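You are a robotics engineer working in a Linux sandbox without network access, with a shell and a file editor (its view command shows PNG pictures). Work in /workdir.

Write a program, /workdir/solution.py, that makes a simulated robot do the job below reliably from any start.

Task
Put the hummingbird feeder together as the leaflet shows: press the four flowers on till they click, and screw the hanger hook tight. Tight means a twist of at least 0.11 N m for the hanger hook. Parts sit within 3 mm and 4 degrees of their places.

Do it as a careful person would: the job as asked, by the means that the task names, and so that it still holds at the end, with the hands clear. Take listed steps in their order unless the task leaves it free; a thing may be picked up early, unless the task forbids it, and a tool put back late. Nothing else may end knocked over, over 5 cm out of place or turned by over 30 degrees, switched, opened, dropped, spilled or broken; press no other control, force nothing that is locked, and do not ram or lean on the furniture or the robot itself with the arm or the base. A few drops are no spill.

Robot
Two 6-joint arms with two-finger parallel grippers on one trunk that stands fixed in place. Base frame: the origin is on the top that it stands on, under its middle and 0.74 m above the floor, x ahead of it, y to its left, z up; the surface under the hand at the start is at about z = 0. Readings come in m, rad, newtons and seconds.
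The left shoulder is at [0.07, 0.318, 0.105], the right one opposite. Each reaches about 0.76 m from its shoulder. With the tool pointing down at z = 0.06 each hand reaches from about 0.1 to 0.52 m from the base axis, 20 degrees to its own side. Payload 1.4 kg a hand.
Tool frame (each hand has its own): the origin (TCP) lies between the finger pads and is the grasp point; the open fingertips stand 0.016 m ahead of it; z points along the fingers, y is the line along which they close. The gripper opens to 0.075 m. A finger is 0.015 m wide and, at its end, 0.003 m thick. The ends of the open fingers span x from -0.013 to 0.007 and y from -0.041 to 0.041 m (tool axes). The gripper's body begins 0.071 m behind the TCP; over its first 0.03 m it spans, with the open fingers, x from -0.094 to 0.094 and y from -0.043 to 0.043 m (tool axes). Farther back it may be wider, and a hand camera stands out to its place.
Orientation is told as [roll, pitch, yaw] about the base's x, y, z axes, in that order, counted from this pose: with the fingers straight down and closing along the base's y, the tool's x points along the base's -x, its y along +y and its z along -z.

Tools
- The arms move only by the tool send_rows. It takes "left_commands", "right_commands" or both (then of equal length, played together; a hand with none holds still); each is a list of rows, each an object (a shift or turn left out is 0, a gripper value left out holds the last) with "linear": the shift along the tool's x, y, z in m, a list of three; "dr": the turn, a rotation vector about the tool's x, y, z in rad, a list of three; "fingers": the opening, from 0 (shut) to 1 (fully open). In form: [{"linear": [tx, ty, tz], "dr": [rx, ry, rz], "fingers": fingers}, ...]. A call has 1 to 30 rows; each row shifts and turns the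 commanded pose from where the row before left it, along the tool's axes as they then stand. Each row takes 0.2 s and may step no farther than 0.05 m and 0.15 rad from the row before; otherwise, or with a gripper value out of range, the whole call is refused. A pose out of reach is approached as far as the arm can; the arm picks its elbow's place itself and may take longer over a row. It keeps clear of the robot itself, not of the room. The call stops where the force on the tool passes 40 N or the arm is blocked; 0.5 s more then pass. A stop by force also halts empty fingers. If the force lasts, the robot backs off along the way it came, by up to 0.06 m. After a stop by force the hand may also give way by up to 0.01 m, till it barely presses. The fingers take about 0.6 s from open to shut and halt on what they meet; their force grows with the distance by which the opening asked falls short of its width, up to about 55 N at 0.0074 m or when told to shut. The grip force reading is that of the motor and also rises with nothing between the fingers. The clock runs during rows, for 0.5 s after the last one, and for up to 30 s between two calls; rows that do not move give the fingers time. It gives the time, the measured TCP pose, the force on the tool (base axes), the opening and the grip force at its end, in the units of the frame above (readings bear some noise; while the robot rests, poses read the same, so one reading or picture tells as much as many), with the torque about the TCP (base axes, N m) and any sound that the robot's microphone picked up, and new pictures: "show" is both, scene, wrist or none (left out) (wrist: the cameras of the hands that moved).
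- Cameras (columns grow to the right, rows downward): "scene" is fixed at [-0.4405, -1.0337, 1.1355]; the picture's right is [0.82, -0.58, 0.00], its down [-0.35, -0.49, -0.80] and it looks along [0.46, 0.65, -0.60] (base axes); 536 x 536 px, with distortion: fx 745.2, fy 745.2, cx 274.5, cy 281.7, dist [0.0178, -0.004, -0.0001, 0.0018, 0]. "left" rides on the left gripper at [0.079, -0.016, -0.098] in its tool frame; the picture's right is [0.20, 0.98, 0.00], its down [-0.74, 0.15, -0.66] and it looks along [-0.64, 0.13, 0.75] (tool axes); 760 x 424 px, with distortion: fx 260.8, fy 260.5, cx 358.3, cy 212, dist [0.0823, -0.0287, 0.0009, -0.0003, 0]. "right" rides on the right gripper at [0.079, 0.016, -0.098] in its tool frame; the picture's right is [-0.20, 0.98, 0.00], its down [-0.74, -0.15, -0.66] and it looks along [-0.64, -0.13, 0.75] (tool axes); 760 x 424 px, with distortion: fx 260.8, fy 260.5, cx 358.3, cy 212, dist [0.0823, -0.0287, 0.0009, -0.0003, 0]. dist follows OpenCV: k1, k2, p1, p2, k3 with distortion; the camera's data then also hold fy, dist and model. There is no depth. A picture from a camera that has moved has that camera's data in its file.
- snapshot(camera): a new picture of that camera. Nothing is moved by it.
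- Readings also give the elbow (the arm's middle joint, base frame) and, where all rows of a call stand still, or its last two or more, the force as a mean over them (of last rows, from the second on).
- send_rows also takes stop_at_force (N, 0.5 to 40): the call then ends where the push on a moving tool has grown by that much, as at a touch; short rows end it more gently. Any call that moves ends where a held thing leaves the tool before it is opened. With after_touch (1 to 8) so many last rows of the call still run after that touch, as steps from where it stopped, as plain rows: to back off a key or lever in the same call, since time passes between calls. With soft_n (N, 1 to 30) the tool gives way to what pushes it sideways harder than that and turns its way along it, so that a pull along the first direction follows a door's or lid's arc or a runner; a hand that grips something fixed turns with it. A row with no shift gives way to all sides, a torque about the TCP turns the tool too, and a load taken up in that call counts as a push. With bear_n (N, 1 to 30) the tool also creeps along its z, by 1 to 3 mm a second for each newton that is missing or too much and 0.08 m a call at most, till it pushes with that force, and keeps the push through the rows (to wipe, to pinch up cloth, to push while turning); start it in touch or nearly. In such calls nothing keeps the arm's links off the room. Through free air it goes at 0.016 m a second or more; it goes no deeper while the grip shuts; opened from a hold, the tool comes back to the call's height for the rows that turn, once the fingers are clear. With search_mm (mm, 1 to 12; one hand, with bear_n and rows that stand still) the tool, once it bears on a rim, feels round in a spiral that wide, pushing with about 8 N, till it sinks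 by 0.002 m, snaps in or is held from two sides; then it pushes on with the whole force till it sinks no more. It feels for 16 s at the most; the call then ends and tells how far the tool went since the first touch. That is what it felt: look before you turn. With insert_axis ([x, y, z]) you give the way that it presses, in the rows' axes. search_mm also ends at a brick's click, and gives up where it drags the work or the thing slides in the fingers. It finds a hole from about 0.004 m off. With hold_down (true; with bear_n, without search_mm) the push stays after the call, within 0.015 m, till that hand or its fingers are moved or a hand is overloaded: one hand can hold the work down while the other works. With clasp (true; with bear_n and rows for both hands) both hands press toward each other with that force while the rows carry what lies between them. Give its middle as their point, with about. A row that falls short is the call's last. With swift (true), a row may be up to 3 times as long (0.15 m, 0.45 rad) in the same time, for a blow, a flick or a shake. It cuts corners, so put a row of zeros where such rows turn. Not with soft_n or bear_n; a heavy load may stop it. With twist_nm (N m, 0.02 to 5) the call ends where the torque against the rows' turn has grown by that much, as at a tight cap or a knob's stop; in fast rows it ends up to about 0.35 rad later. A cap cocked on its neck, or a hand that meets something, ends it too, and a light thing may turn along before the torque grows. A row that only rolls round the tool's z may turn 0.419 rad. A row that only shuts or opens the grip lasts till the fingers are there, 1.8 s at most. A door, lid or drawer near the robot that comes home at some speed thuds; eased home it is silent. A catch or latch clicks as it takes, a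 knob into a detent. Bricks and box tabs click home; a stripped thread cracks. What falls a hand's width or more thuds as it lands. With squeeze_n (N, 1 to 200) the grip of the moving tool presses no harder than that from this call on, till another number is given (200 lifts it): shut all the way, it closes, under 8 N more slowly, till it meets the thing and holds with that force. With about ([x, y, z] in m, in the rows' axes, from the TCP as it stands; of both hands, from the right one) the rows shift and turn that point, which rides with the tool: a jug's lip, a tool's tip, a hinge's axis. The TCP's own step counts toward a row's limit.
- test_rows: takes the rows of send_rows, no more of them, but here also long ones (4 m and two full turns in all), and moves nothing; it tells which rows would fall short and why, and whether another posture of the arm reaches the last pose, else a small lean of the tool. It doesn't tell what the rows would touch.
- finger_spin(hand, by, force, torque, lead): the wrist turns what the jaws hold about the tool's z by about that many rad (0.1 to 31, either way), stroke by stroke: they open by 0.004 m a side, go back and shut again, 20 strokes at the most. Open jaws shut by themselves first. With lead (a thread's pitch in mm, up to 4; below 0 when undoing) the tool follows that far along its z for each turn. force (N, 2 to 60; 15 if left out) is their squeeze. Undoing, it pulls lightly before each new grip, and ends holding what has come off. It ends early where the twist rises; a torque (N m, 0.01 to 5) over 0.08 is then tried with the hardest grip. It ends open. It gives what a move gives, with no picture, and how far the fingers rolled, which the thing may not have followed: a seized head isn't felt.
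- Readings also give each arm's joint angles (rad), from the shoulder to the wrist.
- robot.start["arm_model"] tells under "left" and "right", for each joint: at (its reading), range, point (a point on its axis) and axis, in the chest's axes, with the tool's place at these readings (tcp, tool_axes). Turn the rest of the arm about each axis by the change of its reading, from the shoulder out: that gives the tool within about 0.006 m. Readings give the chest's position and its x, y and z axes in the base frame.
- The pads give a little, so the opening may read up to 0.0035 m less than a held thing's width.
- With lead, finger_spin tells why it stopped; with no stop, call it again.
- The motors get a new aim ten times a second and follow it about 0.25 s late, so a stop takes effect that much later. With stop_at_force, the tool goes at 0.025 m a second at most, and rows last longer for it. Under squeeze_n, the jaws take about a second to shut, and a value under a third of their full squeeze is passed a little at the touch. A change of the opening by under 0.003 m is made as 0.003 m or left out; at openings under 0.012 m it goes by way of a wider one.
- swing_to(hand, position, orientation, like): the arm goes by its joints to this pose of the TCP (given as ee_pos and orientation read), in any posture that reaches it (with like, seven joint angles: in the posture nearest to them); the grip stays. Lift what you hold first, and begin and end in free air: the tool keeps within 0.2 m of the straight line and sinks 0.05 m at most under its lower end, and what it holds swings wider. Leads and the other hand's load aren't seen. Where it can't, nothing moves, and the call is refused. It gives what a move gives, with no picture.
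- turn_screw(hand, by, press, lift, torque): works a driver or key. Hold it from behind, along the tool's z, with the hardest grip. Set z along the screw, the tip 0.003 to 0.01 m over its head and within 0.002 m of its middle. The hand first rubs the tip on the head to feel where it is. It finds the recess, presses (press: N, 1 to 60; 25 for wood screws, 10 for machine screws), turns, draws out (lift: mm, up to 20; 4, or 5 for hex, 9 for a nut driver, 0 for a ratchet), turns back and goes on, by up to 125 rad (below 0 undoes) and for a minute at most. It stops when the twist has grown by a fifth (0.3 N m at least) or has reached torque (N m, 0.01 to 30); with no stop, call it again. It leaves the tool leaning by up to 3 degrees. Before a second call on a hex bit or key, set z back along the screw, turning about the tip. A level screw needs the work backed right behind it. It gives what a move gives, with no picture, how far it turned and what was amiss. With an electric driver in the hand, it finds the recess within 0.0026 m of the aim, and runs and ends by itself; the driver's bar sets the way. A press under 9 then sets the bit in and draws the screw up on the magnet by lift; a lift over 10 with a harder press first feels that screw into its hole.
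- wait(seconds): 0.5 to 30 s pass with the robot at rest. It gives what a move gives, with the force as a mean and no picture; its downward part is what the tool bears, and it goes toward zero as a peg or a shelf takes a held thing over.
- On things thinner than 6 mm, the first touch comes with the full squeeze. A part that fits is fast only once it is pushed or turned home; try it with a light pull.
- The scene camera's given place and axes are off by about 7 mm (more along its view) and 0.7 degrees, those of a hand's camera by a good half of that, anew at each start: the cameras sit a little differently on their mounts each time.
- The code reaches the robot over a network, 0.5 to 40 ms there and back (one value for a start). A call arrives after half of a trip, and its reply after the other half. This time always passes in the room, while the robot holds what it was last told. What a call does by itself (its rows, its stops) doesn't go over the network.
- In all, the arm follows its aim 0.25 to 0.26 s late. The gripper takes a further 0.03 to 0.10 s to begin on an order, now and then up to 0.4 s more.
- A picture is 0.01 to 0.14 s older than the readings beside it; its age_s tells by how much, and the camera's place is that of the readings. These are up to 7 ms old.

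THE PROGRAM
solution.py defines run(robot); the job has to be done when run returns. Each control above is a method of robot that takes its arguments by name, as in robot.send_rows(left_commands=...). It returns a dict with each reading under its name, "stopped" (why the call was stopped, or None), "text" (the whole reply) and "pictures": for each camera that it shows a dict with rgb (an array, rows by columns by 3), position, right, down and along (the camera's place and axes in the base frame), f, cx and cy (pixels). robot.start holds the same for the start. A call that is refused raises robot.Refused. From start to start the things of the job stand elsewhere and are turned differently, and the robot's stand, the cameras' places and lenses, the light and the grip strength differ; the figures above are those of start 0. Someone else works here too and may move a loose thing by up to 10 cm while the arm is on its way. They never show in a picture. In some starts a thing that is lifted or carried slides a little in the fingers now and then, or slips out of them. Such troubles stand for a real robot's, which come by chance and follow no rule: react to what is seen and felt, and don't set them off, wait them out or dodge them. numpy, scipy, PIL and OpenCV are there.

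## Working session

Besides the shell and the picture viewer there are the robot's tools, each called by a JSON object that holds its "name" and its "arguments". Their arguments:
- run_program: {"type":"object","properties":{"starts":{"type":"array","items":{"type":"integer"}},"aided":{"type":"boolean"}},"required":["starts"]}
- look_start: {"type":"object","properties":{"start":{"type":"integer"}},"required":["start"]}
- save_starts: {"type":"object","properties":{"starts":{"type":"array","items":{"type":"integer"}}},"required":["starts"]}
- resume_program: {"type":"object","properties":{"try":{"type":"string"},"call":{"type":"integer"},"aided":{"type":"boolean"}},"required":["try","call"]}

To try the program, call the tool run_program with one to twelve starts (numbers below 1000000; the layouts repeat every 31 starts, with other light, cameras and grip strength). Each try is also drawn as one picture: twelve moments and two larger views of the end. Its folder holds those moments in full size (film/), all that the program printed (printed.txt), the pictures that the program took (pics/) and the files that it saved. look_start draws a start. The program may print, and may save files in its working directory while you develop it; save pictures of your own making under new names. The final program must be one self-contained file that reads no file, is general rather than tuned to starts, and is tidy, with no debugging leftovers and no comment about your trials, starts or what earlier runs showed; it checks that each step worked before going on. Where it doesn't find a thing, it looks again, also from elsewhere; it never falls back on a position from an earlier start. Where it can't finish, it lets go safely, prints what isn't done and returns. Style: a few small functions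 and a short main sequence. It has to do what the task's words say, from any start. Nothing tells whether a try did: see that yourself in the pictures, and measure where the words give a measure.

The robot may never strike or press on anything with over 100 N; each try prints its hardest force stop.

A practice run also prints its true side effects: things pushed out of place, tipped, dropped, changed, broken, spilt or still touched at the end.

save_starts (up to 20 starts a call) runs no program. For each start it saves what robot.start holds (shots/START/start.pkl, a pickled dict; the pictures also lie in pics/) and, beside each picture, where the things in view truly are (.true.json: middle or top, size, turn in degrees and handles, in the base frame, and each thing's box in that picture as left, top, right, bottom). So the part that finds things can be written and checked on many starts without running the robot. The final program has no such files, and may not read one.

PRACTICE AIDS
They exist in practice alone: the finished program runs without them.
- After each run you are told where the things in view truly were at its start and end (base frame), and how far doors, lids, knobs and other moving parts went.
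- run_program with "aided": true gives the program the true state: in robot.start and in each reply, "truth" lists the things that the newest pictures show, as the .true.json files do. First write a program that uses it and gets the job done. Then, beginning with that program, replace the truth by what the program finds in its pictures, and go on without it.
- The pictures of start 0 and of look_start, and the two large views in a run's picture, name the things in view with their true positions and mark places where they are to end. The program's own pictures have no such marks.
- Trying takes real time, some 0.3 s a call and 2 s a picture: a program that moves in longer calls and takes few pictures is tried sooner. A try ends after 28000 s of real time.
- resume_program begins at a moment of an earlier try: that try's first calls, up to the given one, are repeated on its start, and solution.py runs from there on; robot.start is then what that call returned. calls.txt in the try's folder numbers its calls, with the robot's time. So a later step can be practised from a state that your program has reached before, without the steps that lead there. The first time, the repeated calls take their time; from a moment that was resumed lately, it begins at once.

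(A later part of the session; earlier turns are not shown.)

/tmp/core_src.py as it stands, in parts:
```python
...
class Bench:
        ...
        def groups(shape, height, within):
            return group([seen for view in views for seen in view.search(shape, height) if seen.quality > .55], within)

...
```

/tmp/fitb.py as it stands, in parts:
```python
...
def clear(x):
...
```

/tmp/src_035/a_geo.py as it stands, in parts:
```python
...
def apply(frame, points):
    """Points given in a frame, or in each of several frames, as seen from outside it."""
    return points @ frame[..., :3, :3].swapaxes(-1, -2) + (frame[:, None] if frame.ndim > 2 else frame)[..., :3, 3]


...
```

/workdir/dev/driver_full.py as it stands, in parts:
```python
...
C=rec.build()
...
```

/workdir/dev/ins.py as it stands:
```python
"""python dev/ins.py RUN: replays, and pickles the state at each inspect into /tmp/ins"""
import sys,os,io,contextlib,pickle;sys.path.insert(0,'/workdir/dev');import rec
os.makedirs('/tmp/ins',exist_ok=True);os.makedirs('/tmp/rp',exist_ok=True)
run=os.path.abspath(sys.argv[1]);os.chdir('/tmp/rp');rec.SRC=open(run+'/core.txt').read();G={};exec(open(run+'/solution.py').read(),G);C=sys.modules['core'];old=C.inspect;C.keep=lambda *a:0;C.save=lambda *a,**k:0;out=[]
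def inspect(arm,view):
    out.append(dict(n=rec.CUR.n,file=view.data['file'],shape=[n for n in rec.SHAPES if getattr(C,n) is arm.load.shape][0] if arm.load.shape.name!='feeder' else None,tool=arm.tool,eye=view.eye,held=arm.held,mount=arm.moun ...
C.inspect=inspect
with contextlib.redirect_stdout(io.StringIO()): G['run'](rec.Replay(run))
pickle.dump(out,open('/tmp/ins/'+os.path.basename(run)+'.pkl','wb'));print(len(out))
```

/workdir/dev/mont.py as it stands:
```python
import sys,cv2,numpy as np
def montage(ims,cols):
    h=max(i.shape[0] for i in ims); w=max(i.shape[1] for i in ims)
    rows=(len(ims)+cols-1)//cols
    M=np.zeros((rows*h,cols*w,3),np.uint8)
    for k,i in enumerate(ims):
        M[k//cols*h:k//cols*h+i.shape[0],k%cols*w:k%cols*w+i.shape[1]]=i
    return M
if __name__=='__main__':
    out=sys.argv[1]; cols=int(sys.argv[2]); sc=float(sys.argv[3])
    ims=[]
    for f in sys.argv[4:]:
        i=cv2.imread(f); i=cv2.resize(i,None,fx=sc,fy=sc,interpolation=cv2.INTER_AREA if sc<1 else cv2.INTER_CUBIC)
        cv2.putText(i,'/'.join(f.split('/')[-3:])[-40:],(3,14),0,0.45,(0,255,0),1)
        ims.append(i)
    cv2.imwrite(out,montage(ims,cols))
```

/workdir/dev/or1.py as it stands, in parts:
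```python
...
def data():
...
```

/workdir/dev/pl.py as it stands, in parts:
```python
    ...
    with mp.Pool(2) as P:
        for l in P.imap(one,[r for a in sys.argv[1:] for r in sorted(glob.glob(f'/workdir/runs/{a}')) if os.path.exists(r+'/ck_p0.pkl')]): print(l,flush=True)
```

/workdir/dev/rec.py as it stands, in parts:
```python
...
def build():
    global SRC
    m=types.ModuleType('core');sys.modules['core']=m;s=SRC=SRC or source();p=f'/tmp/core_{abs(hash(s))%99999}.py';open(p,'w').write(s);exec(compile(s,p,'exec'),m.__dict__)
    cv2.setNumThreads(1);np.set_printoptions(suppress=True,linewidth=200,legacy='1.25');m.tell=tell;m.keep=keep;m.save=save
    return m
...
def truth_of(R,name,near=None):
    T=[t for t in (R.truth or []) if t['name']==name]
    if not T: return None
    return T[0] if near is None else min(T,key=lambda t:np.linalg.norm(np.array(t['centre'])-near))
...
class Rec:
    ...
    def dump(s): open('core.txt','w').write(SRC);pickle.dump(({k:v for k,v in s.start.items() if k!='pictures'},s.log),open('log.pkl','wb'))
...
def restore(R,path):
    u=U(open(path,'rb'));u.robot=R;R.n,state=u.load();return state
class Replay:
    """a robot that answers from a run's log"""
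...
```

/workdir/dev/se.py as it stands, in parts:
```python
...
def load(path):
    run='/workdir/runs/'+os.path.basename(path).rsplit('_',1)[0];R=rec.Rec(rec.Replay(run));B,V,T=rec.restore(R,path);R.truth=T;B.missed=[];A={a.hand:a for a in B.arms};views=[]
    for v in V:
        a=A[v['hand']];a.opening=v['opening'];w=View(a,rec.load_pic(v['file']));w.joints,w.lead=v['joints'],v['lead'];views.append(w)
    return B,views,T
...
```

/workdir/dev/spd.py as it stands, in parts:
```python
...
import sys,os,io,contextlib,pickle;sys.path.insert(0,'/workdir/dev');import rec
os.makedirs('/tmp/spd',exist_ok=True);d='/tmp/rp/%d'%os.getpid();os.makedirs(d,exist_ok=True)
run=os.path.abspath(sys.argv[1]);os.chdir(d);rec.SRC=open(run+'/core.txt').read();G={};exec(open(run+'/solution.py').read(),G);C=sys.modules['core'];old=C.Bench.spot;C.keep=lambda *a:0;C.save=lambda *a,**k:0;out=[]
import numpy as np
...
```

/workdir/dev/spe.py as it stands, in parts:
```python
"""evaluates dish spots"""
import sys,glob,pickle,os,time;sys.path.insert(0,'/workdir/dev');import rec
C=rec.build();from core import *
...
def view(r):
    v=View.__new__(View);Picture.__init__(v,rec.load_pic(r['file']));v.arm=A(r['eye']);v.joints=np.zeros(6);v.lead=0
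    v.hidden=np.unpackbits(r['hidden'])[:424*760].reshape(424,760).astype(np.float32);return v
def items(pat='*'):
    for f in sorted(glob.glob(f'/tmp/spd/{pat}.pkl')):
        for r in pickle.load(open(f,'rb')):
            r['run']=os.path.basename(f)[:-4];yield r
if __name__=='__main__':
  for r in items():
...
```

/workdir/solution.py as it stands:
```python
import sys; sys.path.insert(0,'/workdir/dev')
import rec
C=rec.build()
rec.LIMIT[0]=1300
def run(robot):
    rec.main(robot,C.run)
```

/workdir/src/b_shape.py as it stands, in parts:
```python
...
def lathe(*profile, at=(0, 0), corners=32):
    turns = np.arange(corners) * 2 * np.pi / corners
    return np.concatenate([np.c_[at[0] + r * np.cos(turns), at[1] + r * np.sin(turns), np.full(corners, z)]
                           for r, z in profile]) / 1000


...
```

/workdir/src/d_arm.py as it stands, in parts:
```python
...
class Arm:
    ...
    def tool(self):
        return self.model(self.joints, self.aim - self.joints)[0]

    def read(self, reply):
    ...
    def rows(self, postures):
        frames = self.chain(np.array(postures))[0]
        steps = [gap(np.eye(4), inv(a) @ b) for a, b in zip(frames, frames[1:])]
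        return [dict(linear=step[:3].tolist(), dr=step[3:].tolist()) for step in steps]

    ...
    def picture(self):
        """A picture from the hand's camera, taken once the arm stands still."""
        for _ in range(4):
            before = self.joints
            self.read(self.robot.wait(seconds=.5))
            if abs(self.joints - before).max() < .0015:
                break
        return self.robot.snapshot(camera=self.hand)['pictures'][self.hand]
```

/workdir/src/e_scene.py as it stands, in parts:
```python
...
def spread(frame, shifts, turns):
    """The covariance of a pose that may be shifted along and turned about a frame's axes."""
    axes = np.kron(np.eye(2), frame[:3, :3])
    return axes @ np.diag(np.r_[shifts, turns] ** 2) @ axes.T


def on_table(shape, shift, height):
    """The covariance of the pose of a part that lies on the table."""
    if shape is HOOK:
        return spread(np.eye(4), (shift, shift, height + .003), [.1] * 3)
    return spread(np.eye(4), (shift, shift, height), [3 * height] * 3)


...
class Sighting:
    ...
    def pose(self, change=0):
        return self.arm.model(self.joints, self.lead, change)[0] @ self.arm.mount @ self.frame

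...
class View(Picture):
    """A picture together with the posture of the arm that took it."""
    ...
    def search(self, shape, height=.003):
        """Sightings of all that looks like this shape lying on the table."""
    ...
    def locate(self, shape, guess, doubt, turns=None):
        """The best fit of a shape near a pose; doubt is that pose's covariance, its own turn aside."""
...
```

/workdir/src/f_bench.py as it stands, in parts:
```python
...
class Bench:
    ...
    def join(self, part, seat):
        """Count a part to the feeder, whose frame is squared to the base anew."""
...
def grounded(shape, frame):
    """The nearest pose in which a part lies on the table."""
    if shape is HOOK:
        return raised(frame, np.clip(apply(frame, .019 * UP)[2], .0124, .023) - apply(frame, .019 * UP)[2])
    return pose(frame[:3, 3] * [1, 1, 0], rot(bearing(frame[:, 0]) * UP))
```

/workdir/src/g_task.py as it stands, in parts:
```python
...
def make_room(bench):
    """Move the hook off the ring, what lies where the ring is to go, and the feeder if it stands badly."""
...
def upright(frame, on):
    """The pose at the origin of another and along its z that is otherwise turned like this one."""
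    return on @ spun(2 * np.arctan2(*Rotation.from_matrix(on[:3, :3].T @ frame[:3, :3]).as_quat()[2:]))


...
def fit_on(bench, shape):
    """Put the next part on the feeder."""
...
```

```bash
cd /workdir; sed -i 's/^def inspect(arm,view):/def inspect(arm,view):\n    if len(sys.argv)>2 and rec.CUR.n>int(sys.argv[2]): raise KeyboardInterrupt/' dev/ins.py; sed -i "s/mount=arm.mount,/mount=arm.mount,truth=rec.truth_of(rec.CUR,arm.load.shape.name,(arm.tool@arm.held)[:3,3]),hand=arm.hand,/" dev/ins.py; time python dev/ins.py runs/037_start117 540; ls /tmp/ins; python - <<'E'
import pickle,numpy as np,cv2
I=pickle.load(open('/tmp/ins/037_start117.pkl','rb'))
for r in I:
    if r['shape']=='FLOWER':
        W=r['tool']@r['held'];print(r['n'],r['hand'],r['file'][-14:],'held ax',np.degrees(r['held'][:2,2]).round(1),(r['held'][:3,3]*1e3).round(1),'world',np.degrees(W[:2,2]).round(1),'true',r['truth'] and (r['truth']['tilt'],r['truth']['size']))
E
```

```text
41
032_start64.pkl
035_start74.pkl
037_start117.pkl
264 left s/298_left.png held ax [-9.7 -0.5] [-1.3  1.4 18.3] world [ 1.2 -1.2] true (2, [0.03, 0.03, 0.016])
271 left s/305_left.png held ax [-10.7  -0.1] [-1.7  0.4 18.8] world [0.6 0.2] true (1, [0.03, 0.03, 0.016])
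275 left s/310_left.png held ax [-9.2 -0.4] [-1.9  0.3 18.4] world [ 0.9 -0.8] true (2, [0.03, 0.03, 0.016])
282 left s/317_left.png held ax [-7.9 -0.7] [-1.3  0.2 17.6] world [ 1.6 -1.3] true (4, [0.03, 0.03, 0.016])
289 left s/324_left.png held ax [-7.7 -0.9] [-0.8  0.1 16.8] world [ 1.1 -1.1] true (4, [0.03, 0.03, 0.016])
295 left s/331_left.png held ax [-8.3 -1.1] [-0.5 -0.  16.5] world [ 1.  -1.1] true (3, [0.03, 0.03, 0.016])
302 left s/338_left.png held ax [-8.2 -0.9] [-0.3 -0.  16.1] world [ 1.3 -1.3] true (3, [0.03, 0.03, 0.016])
311 left s/347_left.png held ax [-8.2 -0.9] [-0.1 -0.1 15.8] world [ 1.1 -0.9] true (3, [0.03, 0.03, 0.016])
322 left s/359_left.png held ax [-8.4 -1. ] [ 0.  -0.1 15.7] world [ 1.  -0.6] true (3, [0.03, 0.03, 0.016])
326 left s/363_left.png held ax [-9.5 -1. ] [-0.3 -0.1 16.2] world [ 0.2 -0.3] true (1, [0.03, 0.03, 0.016])
358 right /397_right.png held ax [-10.  -0.] [ 0.5  1.3 20.7] world [-0.1  0.1] true (1, [0.03, 0.03, 0.016])
364 right /403_right.png held ax [-7.8 -0.9] [ 1.8  0.  20.9] world [0.  0.4] true (3, [0.03, 0.03, 0.016])
368 right /407_right.png held ax [-6.9 -2.8] [ 2.4  0.3 20.6] world [ 0.  -0.1] true (5, [0.03, 0.03, 0.016])
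375 right /414_right.png held ax [-6.1 -3.8] [ 3.   0.5 19.7] world [0.3 0.4] true (6, [0.03, 0.03, 0.016])
382 right /422_right.png held ax [-4.5 -4.6] [ 3.5  0.7 18.8] world [-0.4  0.3] true (8, [0.03, 0.03, 0.016])
389 right /429_right.png held ax [-3.8 -4.9] [ 3.8  0.9 18.1] world [-0.3  0. ] true (8, [0.03, 0.03, 0.016])
397 right /437_right.png held ax [-3.2 -4.9] [ 4.   0.9 17.7] world [ 0.1 -0.1] true (9, [0.03, 0.03, 0.016])
405 right /445_right.png held ax [-3.3 -5.1] [ 4.3  1.1 17.3] world [0.  0.1] true (9, [0.03, 0.03, 0.016])
416 right /457_right.png held ax [-3.1 -5.1] [ 4.4  1.1 17. ] world [0.3 0.1] true (9, [0.03, 0.03, 0.016])
420 right /461_right.png held ax [-4.5 -5.3] [ 3.8  0.9 18.3] world [-0.1  0. ] true (8, [0.03, 0.03, 0.016])
427 right /468_right.png held ax [-3.3 -5.1] [ 4.   1.  17.7] world [0.3 0.3] true (9, [0.03, 0.03, 0.016])
434 right /475_right.png held ax [-3.7 -5.5] [ 4.1  1.  17.8] world [-0.  -0.1] true (9, [0.03, 0.03, 0.016])
442 right /484_right.png held ax [-2.8 -5.2] [ 4.1  1.  17.5] world [-0.1 -0.1] true (9, [0.03, 0.03, 0.016])
454 right /496_right.png held ax [-2.9 -5.4] [ 4.3  1.1 17.3] world [-0.1 -0. ] true (9, [0.03, 0.03, 0.016])
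464 right /507_right.png held ax [-2.9 -5.3] [ 4.4  1.1 17. ] world [-0.1 -0.1] true (9, [0.03, 0.03, 0.016])
476 right /519_right.png held ax [-2.8 -5.2] [ 4.5  1.1 16.8] world [-0.5 -0.2] true (9, [0.03, 0.03, 0.016])
480 right /523_right.png held ax [-5.3 -4.8] [ 3.9  0.8 18.1] world [-0.2 -0.3] true (7, [0.03, 0.03, 0.016])
492 right /535_right.png held ax [-4.1 -4.8] [ 4.1  1.  17.6] world [ 0.2 -0.2] true (8, [0.03, 0.03, 0.016])
500 right /544_right.png held ax [-3.4 -4.8] [ 4.3  1.  17.2] world [ 0.1 -0.2] true (8, [0.03, 0.03, 0.016])
507 right /551_right.png held ax [-2.6 -4.9] [ 4.5  1.1 16.8] world [0.2 0.2] true (9, [0.03, 0.03, 0.016])
513 right /557_right.png held ax [-3.  -5.3] [ 4.5  1.2 16.9] world [ 0.2 -0.2] true (9, [0.03, 0.03, 0.016])
523 right /567_right.png held ax [-2.8 -5.3] [ 4.5  1.1 16.8] world [-0.3  0. ] true (9, [0.03, 0.03, 0.016])
537 right /582_right.png held ax [-2.8 -5.5] [ 4.6  1.3 16.7] world [ 1.3 -8.4] true (0, [0.03, 0.03, 0.016])
real	2m54.815s
user	2m46.065s
sys	0m0.385s
```

```bash
cd /workdir; cat > dev/ft.py <<'E'
"""true tilt and offset of each part at its first offer, and the number of tries"""
import sys,glob,re,collections
S=collections.defaultdict(list)
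for a in sys.argv[1:]:
  for f in sorted(glob.glob(f'runs/{a}*/log.txt')):
    kind=None;rows=[];prev=''
    def flush():
        if rows and kind: S[kind].append((f.split('/')[1][-7:],rows[:]))
        rows.clear()
    for l in open(f):
        if l.startswith(' take'): flush();kind=l.split()[2]
        m=re.search(r'down -?\d+ e.*tilt (\d+) off \[ *(-?\d+) +(-?\d+)\]',l)
        if m and prev.startswith('   spot'): rows.append(tuple(map(int,m.groups())))
        prev=l
    flush()
for k,v in S.items():
    print(k,len(v),'tilt',sorted(collections.Counter(r[0][0] for _,r in v).items()),'tries',sorted(collections.Counter(len(r) for _,r in v).items()))
    for n,r in v:
        if len(r)>2 and k=='flower': print('    ',n,' '.join('%d(%d,%d)'%x for x in r[:9]))
E
python dev/ft.py 032 033 034 035 037
```

```text
ring 35 tilt [(0, 25), (1, 10)] tries [(1, 34), (2, 1)]
cover 34 tilt [(0, 14), (1, 19), (2, 1)] tries [(1, 31), (2, 2), (4, 1)]
flower 136 tilt [(0, 11), (1, 56), (2, 41), (3, 14), (4, 7), (5, 6), (6, 1)] tries [(1, 115), (2, 11), (3, 2), (4, 2), (6, 1), (7, 1), (8, 1), (18, 3)]
     start64 5(-1,2) 4(0,-2) 9(0,2) 6(2,1)
     start64 2(0,0) 3(1,-1) 3(2,-4) 5(2,-2)
     start65 2(2,0) 3(1,-2) 3(2,-1)
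     start71 1(-2,-2) 2(-1,-1) 4(1,0)
     start75 1(1,0) 1(0,2) 1(2,2) 1(3,3) 1(1,2) 1(3,1) 1(2,5) 1(-1,1)
     start78 3(-1,2) 3(-1,3) 2(0,4) 3(0,2) 3(-3,2) 3(1,0)
     tart117 2(-6,4) 4(-3,4) 3(1,2) 3(0,3) 4(0,4) 3(3,0) 1(-1,0)
     tart117 6(3,-1) 7(6,0) 8(4,-2) 9(5,-2) 9(3,-1) 9(7,-1) 9(4,3) 9(4,-2) 9(9,1)
     tart117 5(4,-2) 6(2,-2) 7(5,-3) 7(7,1) 7(4,0) 8(7,-1) 6(5,4) 7(5,-3) 7(10,0)
     tart117 2(-8,6) 2(-7,6) 2(-4,4) 2(-4,7) 2(-1,6) 2(2,4) 1(-9,11) 2(-7,6) 3(-4,6)
moat 32 tilt [(1, 1), (2, 9), (3, 8), (4, 5), (5, 1), (6, 6), (7, 2)] tries [(1, 32)]
hook 31 tilt [(0, 9), (1, 14), (2, 7), (4, 1)] tries [(1, 16), (2, 11), (3, 2), (8, 1), (9, 1)]
```

```bash
cd /workdir; cat > dev/rp.py <<'E'
"""replay from the first checkpoint: python dev/rp.py RUN -> /tmp/ins/RUN.pkl (all inspections)"""
import sys,os,io,contextlib,pickle;sys.path.insert(0,'/workdir/dev');import rec
def start(run):
    d='/tmp/rp/%d'%os.getpid();os.makedirs(d,exist_ok=True);os.chdir(d);rec.SRC=open(run+'/core.txt').read();C=rec.build();C.keep=lambda *a:0;C.save=lambda *a,**k:0
    r=rec.Replay(run);R=rec.Rec(r);B,=rec.restore(R,run+'/ck_p0.pkl');r.k=R.n;del r.pics[:sum(l[0]=='snapshot' for l in r.log[:R.n])]
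    R.truth=[l[2]['truth'] for l in r.log[:R.n] if 'truth' in l[2]][-1];R.t=0
    return C,B
def go(C,B):
    with contextlib.redirect_stdout(io.StringIO()):
        try:
            for shape in C.KIT[len(B.fitted):]: C.make_room(B);C.fit_on(B,shape)
        except Exception as e: return repr(e)[:60]
if __name__=='__main__':
    run=os.path.abspath(sys.argv[1]);C,B=start(run);old=C.inspect;out=[]
    def inspect(arm,view):
        r=dict(n=rec.CUR.n,file=view.data['file'],shape=([n for n in rec.SHAPES if getattr(C,n) is arm.load.shape]+[None])[0],tool=arm.tool,eye=view.eye,held=arm.held,mount=arm.mount,hidden=C.np.packbits(view.hidden>0),source=arm.source,hand=arm.hand,truth=rec.truth_of(rec.CUR,arm.load.shape.name,(arm.tool@arm.held)[:3,3]))
        r['share']=old(arm,view);r['after']=arm.held;out.append(r);return r['share']
    C.inspect=inspect;e=go(C,B)
    pickle.dump(out,open('/tmp/ins/'+os.path.basename(run)+'.pkl','wb'));print(os.path.basename(run),len(out),e)
E
rm /tmp/ins/*; time (ls runs/03[357]_*/ck_p0.pkl | xargs -n1 dirname | timeout 570 xargs -P 2 -I{} python dev/rp.py {}) 2>&1 | tail -40
```

```text
035_start107 6 Slip('the left arm was stopped: stopped in row 5 (left hand)
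035_start78 30 Slip('the left arm was stopped: stopped in row 4 (left hand)
035_start74 62 None
035_start79 14 Stop('the right arm was stopped: out of reach')
035_start81 34 None
035_start84 33 None
035_start90 12 Stop('the right arm was stopped: out of reach')
035_start91 6 Stop('the left arm was stopped: out of reach')
035_start87 43 None
035_start92 32 None
035_start97 31 None
037_start100 31 None
037_start105 31 None
037_start110 14 Trouble('the feeder flower is out of reach')
037_start108 31 None
037_start116 29 None
037_start113 35 None
037_start117 40 Trouble('the feeder flower does not go on')
037_start121 31 None
037_start122 30 None
037_start95 8 Trouble('the perch ring does not sit right')
037_start93 37 None
037_start99 32 None
real	7m46.023s
user	14m50.563s
sys	0m6.434s
```

```bash
cd /workdir; cat > dev/ie.py <<'E'
"""in-hand estimators against the true tilt"""
import sys;sys.path.insert(0,'/workdir/dev')
from spe import *
import itertools,multiprocessing as mp
def seqs(kinds):
    for f in sorted(glob.glob('/tmp/ins/*.pkl')):
        I=pickle.load(open(f,'rb'))
        for k,g in itertools.groupby(I,key=lambda r:r['source'].tobytes()):
            g=list(g)
            if g[0]['shape'] in kinds: yield os.path.basename(f)[:-4],g[:6]
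def est(g,anchor,sig):
    held=first=g[0]['held'];o=[]
    for r in g:
        v=view(r);shape=getattr(C,r['shape']);tool=r['tool'];base=held
        if anchor: base=pose(held[:3,3],(first@inv(first)@upright(held,first))[:3,:3]) if anchor==1 else upright(held,first)
        s=v.locate(shape,tool@base,spread(tool,(.003,.002,.0015),sig),None if shape is FLOWER and r is g[0] else (0,))
        if s.share>.4: held=r['mount']@s.frame
        o.append((np.degrees(norm((tool@held)[:2,2])),r['truth']['tilt'] if r['truth'] else np.nan,s.share,*(1000*(held-first)[:3,3]),np.degrees(norm((tool@first)[:2,2])),np.degrees(norm(held[:3,2]-first[:3,2]))))
    return np.array(o)
V=[(0,(.03,.06,.03)),(1,(.03,.06,.03)),(1,(.01,.025,.01)),(2,(.01,.025,.01)),(1,(.002,.002,.002))]
def one(x): return x[0],x[1][0]['shape'],x[1][0]['n'],[est(x[1],*v) for v in V]
if __name__=='__main__':
    with mp.Pool(2) as P: R=P.map(one,list(seqs(sys.argv[1:])))
    pickle.dump(R,open('/tmp/ie.pkl','wb'))
    for kind in sys.argv[1:]:
        A=[np.concatenate([r[3][k][1:] for r in R if r[1]==kind]) for k in range(len(V))]
        for v,a in zip(V,A):
            d=a[:,0]-a[:,1];print(kind,v,len(a),'rms %.2f p90 %.1f max %.1f share %.3f change %.1f'%(np.sqrt(np.nanmean(d**2)),np.nanpercentile(abs(d),90),np.nanmax(abs(d)),a[:,2].mean(),a[:,7].mean()))
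        d=A[0][:,6]-A[0][:,1];print('  no update rms %.2f max %.1f'%(np.sqrt(np.nanmean(d**2)),np.nanmax(abs(d))))
E
time python dev/ie.py FLOWER MOAT STANDING
```

```text
FLOWER (0, (0.03, 0.06, 0.03)) 160 rms 1.53 p90 2.1 max 7.2 share 0.875 change 2.0
FLOWER (1, (0.03, 0.06, 0.03)) 160 rms 1.34 p90 2.1 max 5.3 share 0.879 change 1.5
FLOWER (1, (0.01, 0.025, 0.01)) 160 rms 0.78 p90 1.3 max 2.0 share 0.867 change 0.6
FLOWER (2, (0.01, 0.025, 0.01)) 160 rms 0.80 p90 1.3 max 2.2 share 0.870 change 0.7
FLOWER (1, (0.002, 0.002, 0.002)) 160 rms 0.47 p90 0.8 max 1.9 share 0.864 change 0.0
  no update rms 0.47 max 1.9
MOAT (0, (0.03, 0.06, 0.03)) 34 rms 2.65 p90 4.1 max 5.5 share 0.821 change 3.5
MOAT (1, (0.03, 0.06, 0.03)) 34 rms 2.26 p90 3.2 max 5.4 share 0.815 change 2.8
MOAT (1, (0.01, 0.025, 0.01)) 34 rms 1.80 p90 2.5 max 4.2 share 0.793 change 1.7
MOAT (2, (0.01, 0.025, 0.01)) 34 rms 1.72 p90 2.4 max 3.5 share 0.793 change 1.7
MOAT (1, (0.002, 0.002, 0.002)) 34 rms 0.48 p90 0.9 max 1.2 share 0.741 change 0.0
  no update rms 0.47 max 1.2
STANDING (0, (0.03, 0.06, 0.03)) 75 rms 1.15 p90 1.9 max 3.9 share 0.774 change 1.0
STANDING (1, (0.03, 0.06, 0.03)) 75 rms 1.18 p90 1.7 max 3.7 share 0.775 change 0.9
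STANDING (1, (0.01, 0.025, 0.01)) 75 rms 0.71 p90 0.9 max 2.5 share 0.766 change 0.4
STANDING (2, (0.01, 0.025, 0.01)) 75 rms 0.58 p90 1.0 max 1.7 share 0.746 change 0.3
STANDING (1, (0.002, 0.002, 0.002)) 75 rms 0.50 p90 0.8 max 1.1 share 0.762 change 0.0
  no update rms 0.50 max 1.2
real	0m42.014s
user	1m21.189s
sys	0m0.725s
```

```bash
cd /workdir; cat > dev/ie.py <<'E'
"""in-hand estimators against the true tilt and height"""
import sys;sys.path.insert(0,'/workdir/dev')
from spe import *
import itertools,multiprocessing as mp
def seqs(kinds):
    for f in sorted(glob.glob('/tmp/ins/*.pkl')):
        I=pickle.load(open(f,'rb'))
        for k,g in itertools.groupby(I,key=lambda r:r['source'].tobytes()):
            g=list(g)
            if g[0]['shape'] in kinds: yield os.path.basename(f)[:-4],g[:6]
def est(g,anchor,pos,sig):
    held=first=g[0]['held'];o=[]
    for r in g:
        v=view(r);shape=getattr(C,r['shape']);tool=r['tool'];base=held
        if anchor: base=pose(first[:3,3],held[:3,:3])
        s=v.locate(shape,tool@base,spread(tool,pos,sig),None if shape is FLOWER and r is g[0] else (0,))
        if s.share>.4: held=r['mount']@s.frame
        t=r['truth'];W=tool@held;z=lambda W:1000*(apply(W,np.concatenate(shape.pieces))[:,2].min()-t['foot_top_z'][0]) if t else np.nan
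        o.append((np.degrees(norm(W[:2,2]))-(t['tilt'] if t else np.nan),z(W),s.share,np.degrees(norm((tool@first)[:2,2]))-(t['tilt'] if t else np.nan),z(tool@first),*(1000*(held-first)[:3,3])))
    return np.array(o)
P0=(.003,.002,.0015);S=(.002,)*3
V=[(0,P0,(.03,.06,.03)),(0,P0,S),(1,P0,S),(1,(.003,.002,.0007),S),(1,(.003,.002,.003),S)]
def one(x): return x[0],x[1][0]['shape'],x[1][0]['n'],[est(x[1],*v) for v in V]
if __name__=='__main__':
    with mp.Pool(2) as P: R=P.map(one,list(seqs(sys.argv[1:])))
    pickle.dump(R,open('/tmp/ie.pkl','wb'));st=lambda d:'mean %.1f sd %.2f max %.1f'%(np.nanmean(d),np.nanstd(d),np.nanmax(abs(d)))
    for kind in sys.argv[1:]:
        A=[np.concatenate([r[3][k][1:] for r in R if r[1]==kind]) for k in range(len(V))]
        for v,a in zip(V,A): print(kind,v,len(a),'tilt',st(a[:,0]),'| z',st(a[:,1]),'| share %.3f'%a[:,2].mean(),a[:,5:].mean(0).round(1),a[:,5:].std(0).round(1))
        print('  no update tilt',st(a[:,3]),'| z',st(a[:,4]))
E
time python dev/ie.py FLOWER MOAT STANDING COVER RING DISH
```

```text
FLOWER (0, (0.003, 0.002, 0.0015), (0.03, 0.06, 0.03)) 160 tilt mean -0.5 sd 1.43 max 7.2 | z mean -0.7 sd 1.18 max 5.3 | share 0.875 [ 0.4 -0.  -0. ] [0.7 0.8 0.7]
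FLOWER (0, (0.003, 0.002, 0.0015), (0.002, 0.002, 0.002)) 160 tilt mean -0.1 sd 0.46 max 1.9 | z mean -0.7 sd 0.97 max 3.2 | share 0.864 [ 0.6 -0.  -0.1] [0.7 0.8 0.7]
FLOWER (1, (0.003, 0.002, 0.0015), (0.002, 0.002, 0.002)) 160 tilt mean -0.1 sd 0.46 max 1.9 | z mean -0.7 sd 0.97 max 3.4 | share 0.867 [ 0.6 -0.  -0.1] [0.6 0.8 0.4]
FLOWER (1, (0.003, 0.002, 0.0007), (0.002, 0.002, 0.002)) 160 tilt mean -0.1 sd 0.46 max 1.9 | z mean -0.8 sd 0.96 max 4.3 | share 0.863 [ 0.5 -0.  -0. ] [0.6 0.8 0.1]
FLOWER (1, (0.003, 0.002, 0.003), (0.002, 0.002, 0.002)) 160 tilt mean -0.1 sd 0.46 max 1.9 | z mean -0.6 sd 1.10 max 3.5 | share 0.863 [ 0.6 -0.  -0.2] [0.8 0.8 0.9]
  no update tilt mean -0.1 sd 0.46 max 1.9 | z mean -0.7 sd 1.02 max 4.6
MOAT (0, (0.003, 0.002, 0.0015), (0.03, 0.06, 0.03)) 34 tilt mean -2.0 sd 1.72 max 5.5 | z mean -0.9 sd 1.15 max 3.7 | share 0.821 [-0.5 -0.   1.2] [0.8 0.9 0.5]
MOAT (0, (0.003, 0.002, 0.0015), (0.002, 0.002, 0.002)) 34 tilt mean -0.3 sd 0.42 max 1.2 | z mean -1.8 sd 0.88 max 4.2 | share 0.737 [-1.3  0.   1.7] [0.5 0.9 0.6]
MOAT (1, (0.003, 0.002, 0.0015), (0.002, 0.002, 0.002)) 34 tilt mean -0.3 sd 0.42 max 1.2 | z mean -1.1 sd 0.89 max 3.7 | share 0.766 [-0.7 -0.   0.8] [0.6 0.8 0.3]
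MOAT (1, (0.003, 0.002, 0.0007), (0.002, 0.002, 0.002)) 34 tilt mean -0.3 sd 0.42 max 1.2 | z mean -0.7 sd 0.90 max 3.1 | share 0.784 [-0.4 -0.1  0.2] [0.7 0.8 0.1]
MOAT (1, (0.003, 0.002, 0.003), (0.002, 0.002, 0.002)) 34 tilt mean -0.3 sd 0.42 max 1.2 | z mean -1.7 sd 0.95 max 4.4 | share 0.749 [-1.3  0.   1.6] [0.5 0.9 0.7]
  no update tilt mean -0.2 sd 0.42 max 1.2 | z mean -0.6 sd 0.98 max 3.0
STANDING (0, (0.003, 0.002, 0.0015), (0.03, 0.06, 0.03)) 75 tilt mean 0.1 sd 1.15 max 3.9 | z mean 0.3 sd 4.37 max 18.3 | share 0.774 [ 1.4  0.1 -0.5] [3.  0.8 1.5]
STANDING (0, (0.003, 0.002, 0.0015), (0.002, 0.002, 0.002)) 75 tilt mean 0.1 sd 0.49 max 1.1 | z mean 0.2 sd 4.15 max 18.1 | share 0.765 [ 1.3  0.1 -0.5] [3.1 0.7 1.7]
STANDING (1, (0.003, 0.002, 0.0015), (0.002, 0.002, 0.002)) 75 tilt mean 0.1 sd 0.49 max 1.1 | z mean 0.4 sd 5.61 max 21.5 | share 0.740 [ 0.7  0.2 -0.5] [1.3 0.7 0.4]
STANDING (1, (0.003, 0.002, 0.0007), (0.002, 0.002, 0.002)) 75 tilt mean 0.1 sd 0.49 max 1.1 | z mean 0.1 sd 5.80 max 21.9 | share 0.743 [ 0.6  0.2 -0.1] [1.3 0.7 0.1]
STANDING (1, (0.003, 0.002, 0.003), (0.002, 0.002, 0.002)) 75 tilt mean 0.1 sd 0.49 max 1.2 | z mean 1.2 sd 5.02 max 20.6 | share 0.752 [ 1.   0.1 -1.4] [1.3 0.7 1.4]
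  no update tilt mean 0.1 sd 0.49 max 1.2 | z mean 0.2 sd 6.16 max 23.6
COVER (0, (0.003, 0.002, 0.0015), (0.03, 0.06, 0.03)) 49 tilt mean -0.1 sd 0.45 max 0.8 | z mean 0.3 sd 1.46 max 5.7 | share 0.870 [ 0.4 -0.   0.4] [0.7 0.5 0.7]
COVER (0, (0.003, 0.002, 0.0015), (0.002, 0.002, 0.002)) 49 tilt mean -0.0 sd 0.41 max 0.8 | z mean 0.1 sd 1.48 max 5.4 | share 0.853 [ 0.4 -0.   0.4] [0.7 0.5 0.7]
COVER (1, (0.003, 0.002, 0.0015), (0.002, 0.002, 0.002)) 49 tilt mean -0.0 sd 0.41 max 0.8 | z mean 0.1 sd 1.45 max 5.3 | share 0.854 [ 0.4 -0.1  0.4] [0.7 0.5 0.6]
COVER (1, (0.003, 0.002, 0.0007), (0.002, 0.002, 0.002)) 49 tilt mean -0.0 sd 0.41 max 0.8 | z mean 0.2 sd 1.39 max 5.1 | share 0.852 [ 0.5 -0.1  0.3] [0.7 0.5 0.4]
COVER (1, (0.003, 0.002, 0.003), (0.002, 0.002, 0.002)) 49 tilt mean -0.0 sd 0.41 max 0.8 | z mean 0.1 sd 1.48 max 5.3 | share 0.852 [ 0.4 -0.   0.4] [0.7 0.5 0.7]
  no update tilt mean 0.1 sd 0.43 max 1.1 | z mean 0.4 sd 1.34 max 4.8
RING (0, (0.003, 0.002, 0.0015), (0.03, 0.06, 0.03)) 47 tilt mean 0.0 sd 0.49 max 1.1 | z mean 1.5 sd 1.19 max 5.5 | share 0.880 [ 0.2 -0.2 -0.5] [1.3 0.9 0.7]
RING (0, (0.003, 0.002, 0.0015), (0.002, 0.002, 0.002)) 47 tilt mean 0.1 sd 0.48 max 0.9 | z mean 1.6 sd 1.23 max 5.5 | share 0.861 [ 0.3 -0.2 -0.7] [1.5 0.9 0.8]
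RING (1, (0.003, 0.002, 0.0015), (0.002, 0.002, 0.002)) 47 tilt mean 0.1 sd 0.48 max 0.9 | z mean 1.5 sd 1.22 max 5.5 | share 0.860 [ 0.3 -0.2 -0.6] [1.5 0.9 0.7]
RING (1, (0.003, 0.002, 0.0007), (0.002, 0.002, 0.002)) 47 tilt mean 0.1 sd 0.48 max 0.9 | z mean 1.4 sd 1.21 max 5.4 | share 0.861 [ 0.2 -0.1 -0.4] [1.4 0.8 0.5]
RING (1, (0.003, 0.002, 0.003), (0.002, 0.002, 0.002)) 47 tilt mean 0.1 sd 0.48 max 0.9 | z mean 1.5 sd 1.23 max 5.5 | share 0.858 [ 0.3 -0.2 -0.6] [1.5 0.9 0.7]
  no update tilt mean 0.2 sd 0.49 max 1.1 | z mean 0.7 sd 1.38 max 4.8
DISH (0, (0.003, 0.002, 0.0015), (0.03, 0.06, 0.03)) 2 tilt mean -0.4 sd 0.30 max 0.7 | z mean 2.0 sd 0.25 max 2.2 | share 0.940 [-0.1  0.2  0.2] [0.  0.3 1.5]
DISH (0, (0.003, 0.002, 0.0015), (0.002, 0.002, 0.002)) 2 tilt mean -0.2 sd 0.02 max 0.2 | z mean 2.0 sd 0.11 max 2.1 | share 0.920 [ 0.2  0.2 -0.2] [0.1 0.3 1.5]
DISH (1, (0.003, 0.002, 0.0015), (0.002, 0.002, 0.002)) 2 tilt mean -0.2 sd 0.02 max 0.2 | z mean 2.0 sd 0.10 max 2.1 | share 0.926 [ 0.2  0.2 -0.1] [0.  0.3 1.3]
DISH (1, (0.003, 0.002, 0.0007), (0.002, 0.002, 0.002)) 2 tilt mean -0.2 sd 0.03 max 0.3 | z mean 1.9 sd 0.59 max 2.5 | share 0.929 [ 0.2  0.2 -0.1] [0.1 0.3 0.8]
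DISH (1, (0.003, 0.002, 0.003), (0.002, 0.002, 0.002)) 2 tilt mean -0.2 sd 0.02 max 0.2 | z mean 2.0 sd 0.08 max 2.1 | share 0.921 [ 0.2  0.2 -0.2] [0.1 0.3 1.5]
  no update tilt mean -0.2 sd 0.04 max 0.2 | z mean 1.9 sd 1.38 max 3.2
real	1m4.647s
user	2m5.017s
sys	0m0.985s
```

```bash
cd /workdir; python - <<'E'
import sys;sys.path.insert(0,'/workdir/dev')
from ie import *
from mont import montage
ims=[]
for run,g in list(seqs(['MOAT']))[2:8]:
    r=g[0];v=view(r);s=v.locate(MOAT,r['tool']@r['held'],spread(r['tool'],(.003,.002,.0005),(.002,)*3),(0,))
    R=v.dev_rows;uv=R[:,6:8];b=np.array([*np.maximum(uv.min(0)-25,0),*(uv.max(0)+25)]).astype(int)
    im=v.data['rgb'][b[1]:b[3],b[0]:b[2],::-1];k=3;im=cv2.resize(im,None,fx=k,fy=k,interpolation=cv2.INTER_CUBIC)
    for q,o in zip(uv,R[:,5]): cv2.circle(im,tuple(np.round((q-b[:2])*k+(k-1)/2).astype(int)),1,(0,255,255) if abs(o)<1 else (0,0,255),-1)
    ims.append(im)
cv2.imwrite('/tmp/m.png',montage(ims,3))
E
```

```text
(no output)
```

View /tmp/m.png

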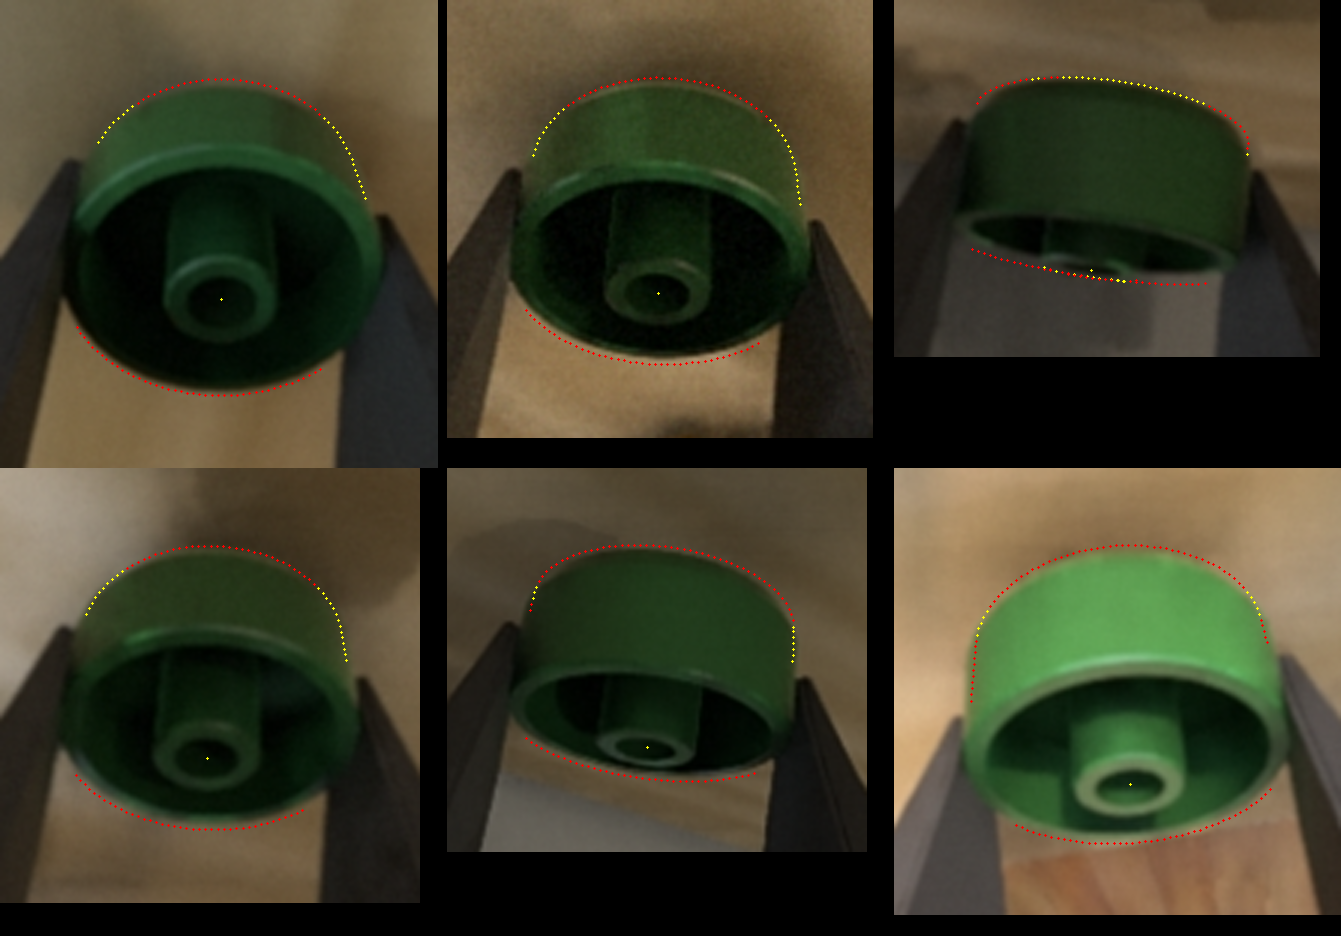

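```bash
cd /workdir; python - <<'E'
import sys;sys.path.insert(0,'/workdir/dev')
from ie import *
R=[r for run,g in seqs(['MOAT']) for r in g[:2]];VV=[view(r) for r in R]
for v in VV: v._m=v.maps
View.maps=property(lambda s:s._m)
H=[g[0]['held'] for run,g in seqs(['MOAT']) for r in g[:2]]
def ev(p):
    r0,c0,r1,h,c1=p
    S=replace(MOAT,layers=[('green',[lathe((r0-c0,0),(r0,c0),(r1,h-c1),(r1-c1,h),corners=48),lathe((9.5,20),(9.5,25.5))])],vague=.004)
    o=[]
    for r,v,h_ in zip(R,VV,H):
        s=v.locate(S,r['tool']@h_,spread(r['tool'],(.003,.002,.0015),(.002,)*3),(0,));d=(r['mount']@s.frame-h_)[:3,3]*1e3
        rows=v.dev_rows;o.append((np.nanmean(np.minimum(abs(rows[:,5]),2)),s.share,*d,v.dev_swell))
    return np.mean(o,0)
p=np.array([24.6,0.01,25.5,23,0.01]);print(p,ev(p).round(2))
p=np.array([24.6,1,25.4,22.4,1]);f=lambda e:e[0]+.1*abs(e[4]);best=ev(p)
for it in range(2):
    for k in range(5):
        for d in (-.4,.4):
            q=p.copy();q[k]+=d;e=ev(q)
            if f(e)<f(best): p,best=q,e
    print(p,best.round(2))
E
```

```text
[24.6   0.01 25.5  23.    0.01] [ 0.95  0.76 -1.14  0.02  1.54 -0.66]
[24.2  1.4 25.8 22.4  1. ] [ 0.6   0.81  0.34 -0.19 -0.12 -0.11]
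[24.6  1.8 25.8 22.4  1. ] [ 0.56  0.84  0.16 -0.18  0.03 -0.14]
```

```bash
cd /workdir; python - <<'E'
import sys;sys.path.insert(0,'/workdir/dev')
from spe import *
for r in items():
    if r['shape']!='DISH' or r['n']>200 or not r['load']: continue
    v=view(r);g=grounded(DISH,r['prior'])
    S=[v.locate(DISH,pose((x,y,0))@g,on_table(DISH,.004,.004),(0,)) for x,y in [(0,0),(.008,-.008)]];b=max(S,key=lambda s:s.share)
    F=sorted(v.search(DISH),key=lambda s:-s.share)[:2]
    print(r['run'][-6:],r['n'],'%.2f'%b.share,[('%.2f'%s.share,'%.2f'%s.quality,(1000*(s.pose()-b.pose())[:3,3]).round().astype(int).tolist()) for s in F],end='\n' if r['shift']<.01 else ' | ')
E
```

```text
art107 148 0.89 [('0.89', '0.89', [0, 0, 0]), ('0.35', '0.35', [19, -2, -1])] | art107 153 0.90 [('0.43', '0.43', [18, -6, -5])]
tart74 86 0.89 [('0.89', '0.89', [0, 0, 0])] | tart74 90 0.96 [('0.96', '0.96', [0, 0, 0]), ('0.57', '0.57', [19, 0, -6])]
tart78 89 0.95 [('0.95', '0.95', [0, 0, 0]), ('0.94', '0.94', [0, 0, 0])] | tart78 93 0.96 [('0.96', '0.96', [0, 0, 0])]
tart79 115 0.91 [('0.90', '0.90', [0, 0, 0]), ('0.11', '0.00', [-156, -87, 1])] | tart79 119 0.89 [('0.39', '0.39', [14, 1, -2])]
tart81 116 0.87 [('0.88', '0.88', [0, 0, 0])] | tart81 120 0.80 [('0.80', '0.80', [0, 0, 0]), ('0.38', '0.38', [3, -18, -2])]
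tart84 86 0.86 [('0.86', '0.86', [0, 0, 0]), ('0.86', '0.86', [0, 0, 0])] | tart84 90 0.86 [('0.87', '0.87', [0, 0, 0]), ('0.57', '0.57', [20, -9, -6])]
tart87 119 0.91 [('0.92', '0.92', [0, 0, 0])] | tart87 123 0.90 [('0.93', '0.93', [0, 0, 0]), ('0.17', '0.17', [-114, 54, 0])]
tart90 109 0.92 [('0.91', '0.91', [0, 0, 0]), ('0.60', '0.60', [-17, 5, -7])] | tart90 113 0.89 [('0.45', '0.45', [17, -5, -8])]
tart91 150 0.94 [('0.93', '0.93', [0, 0, 0]), ('0.06', '0.01', [-136, -193, 0])] | tart91 154 0.94 [('0.93', '0.93', [0, 0, 0])]
tart92 89 0.94 [('0.93', '0.93', [0, 0, 0]), ('0.93', '0.93', [0, 0, 0])] | tart92 93 0.91 [('0.90', '0.90', [0, 0, 0]), ('0.43', '0.43', [17, -4, -7])]
tart97 88 0.85 [('0.85', '0.85', [0, 0, 0]), ('0.07', '0.00', [-172, 322, 0])] | tart97 92 0.88 [('0.41', '0.41', [17, -6, -4])]
art100 121 0.97 [('0.98', '0.98', [0, 0, 0]), ('0.10', '0.00', [-345, -72, -2])] | art100 126 0.89 [('0.89', '0.89', [0, 0, 0]), ('0.36', '0.36', [15, -15, -8])]
art105 141 0.87 [('0.85', '0.85', [0, 0, 0]), ('0.85', '0.85', [0, 0, 0])] | art105 146 0.82 [('0.81', '0.81', [0, 0, 0]), ('0.49', '0.49', [19, -4, -5])]
art108 127 0.85 [('0.85', '0.85', [0, 0, 1]), ('0.85', '0.85', [0, 0, 0])] | art108 131 0.84 [('0.85', '0.85', [0, 0, 0]), ('0.10', '0.00', [-203, -41, -2])]
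art110 128 0.93 [('0.93', '0.93', [0, 0, 0]), ('0.07', '0.00', [-154, -94, 0])] | art110 132 0.93 [('0.93', '0.93', [0, 0, 0])]
art113 122 0.88 [('0.89', '0.89', [0, 0, 1]), ('0.87', '0.87', [0, 0, 0])] | art113 126 0.86 [('0.86', '0.86', [0, 0, 0])]
art116 165 0.77 [('0.73', '0.73', [1, 0, -1]), ('0.61', '0.61', [-22, 3, -8])] | art116 172 0.86 [('0.86', '0.86', [0, 0, 0]), ('0.39', '0.39', [24, -2, -4])]
art117 189 0.96 [('0.95', '0.95', [0, 0, 0]), ('0.07', '0.01', [-422, -162, -2])] | art117 193 0.94 [('0.94', '0.94', [0, 0, 0])]
art121 95 0.88 [('0.84', '0.84', [-1, 0, 1]), ('0.48', '0.48', [23, -4, 4])] | art121 99 0.85 [('0.86', '0.86', [0, 0, 0]), ('0.50', '0.50', [20, -6, -4])]
art122 95 0.92 [('0.51', '0.51', [14, 10, 5])] | art122 99 0.94 [('0.79', '0.79', [4, 2, -3])]
tart93 132 0.79 [('0.78', '0.78', [0, 0, 0]), ('0.78', '0.78', [0, 0, 0])] | tart93 136 0.87 [('0.86', '0.86', [0, 0, 0])]
tart95 154 0.53 [('0.55', '0.55', [0, 0, 0]), ('0.24', '0.00', [-320, -135, -2])] | tart95 158 0.91 [('0.89', '0.89', [0, 0, 0])]
tart95 164 0.82 [('0.81', '0.81', [0, 0, 0]), ('0.81', '0.81', [0, 0, 0])]
tart99 132 0.92 [('0.89', '0.89', [0, 0, 0]), ('0.10', '0.10', [-160, 101, -1])] | tart99 136 0.94 [('0.49', '0.49', [15, -16, -6])]
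```

```bash
cd /workdir; python - <<'E'
import glob,re,collections,numpy as np
S=collections.defaultdict(list)
for f in sorted(glob.glob('runs/03[2-7]*/log.txt')):
    L=open(f).read().split('\n');last=None
    for l in L:
        m=re.search(r'down (-?\d+) e\[([^\]]*)\] ([\d.]+)d',l)
        if m: last=(int(m[1]),np.array(m[2].split(),float),float(m[3]))
        if l.startswith('   placed') and last:
            S[l.split()[2]].append((round(np.hypot(*last[1][:2]),1),last[2],round(last[1][2]+last[0],1),float(l.split()[3]),f[5:17]));last=None
for k,v in S.items():
    a=np.array([x[:4] for x in v]);print(k,len(v),'xy',np.sort(a[:,0])[-5:],'deg',np.sort(a[:,1])[-4:],'z',np.sort(a[:,2])[[0,1,-3,-2,-1]],'share',np.sort(a[:,3])[:5])
E
```

```text
ring 35 xy [1.2 1.3 1.3 1.7 8.1] deg [0.5 0.5 0.5 3.4] z [-1.2 -0.8  0.9  0.9  1.1] share [0.27 0.78 0.8  0.81 0.81]
cover 34 xy [1.1 1.1 1.3 1.5 1.7] deg [0.5 0.6 0.7 0.9] z [-2.2 -2.2 -0.4 -0.2  0.1] share [0.5  0.52 0.53 0.57 0.6 ]
flower 133 xy [1.8 2.1 2.3 2.7 3.1] deg [0.7 0.8 1.  1. ] z [-1.5 -1.3  1.4  1.5  2.8] share [0.8  0.81 0.81 0.81 0.81]
moat 32 xy [2.3 2.5 3.1 3.1 3.1] deg [1.5 1.5 1.6 1.6] z [-2.2 -2.1  3.9  4.1  5.1] share [0.53 0.58 0.59 0.64 0.64]
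hook 31 xy [8.8 8.9 8.9 9.1 9.1] deg [1.4 1.4 1.6 1.6] z [-0.9 -0.5  1.   1.   1.3] share [0.44 0.61 0.66 0.66 0.68]
```

```bash
cd /workdir; python - <<'E'
import glob,re
n=0
for f in sorted(glob.glob('runs/0*/log.txt')):
    kind=None;o=[];takes=0;L=open(f).read().split('\n')
    if not any(l.startswith('== checkpoint p1') for l in L) and not any('Trouble' in l for l in L): continue
    n+=1
    for l in L:
        if l.startswith(' take'): kind=l.split()[2]
        if ' shut ' in l: takes+=1
        if l.startswith('Trouble') and ('left the tool' in l or 'slipped' in l): o.append(f'{kind}#{takes}')
    if o: print(f[5:-8],o,'|',[l for l in L if l][-1][:60])
print(n)
E
```

```text
026_start5 ['hook#8', 'hook#10'] | Not done: fitting the hanger hook, screwing the hook tight
030_start37 ['hook#1', 'cover#5'] | The feeder is put together.
030_start58 ['ring#2'] | The feeder is put together.
032_start64 ['hook#1'] | The feeder is put together.
032_start66 ['ring#1'] | Not done: fitting the hanger hook, screwing the hook tight
032_start67 ['hook#8'] | The feeder is put together.
032_start70 ['ring#2'] | The feeder is put together.
032_start83 ['hook#8'] | The feeder is put together.
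035_start107 ['cover#3', 'hook#10'] | The feeder is put together.
035_start78 ['hook#10', 'hook#12'] | The feeder is put together.
87
```

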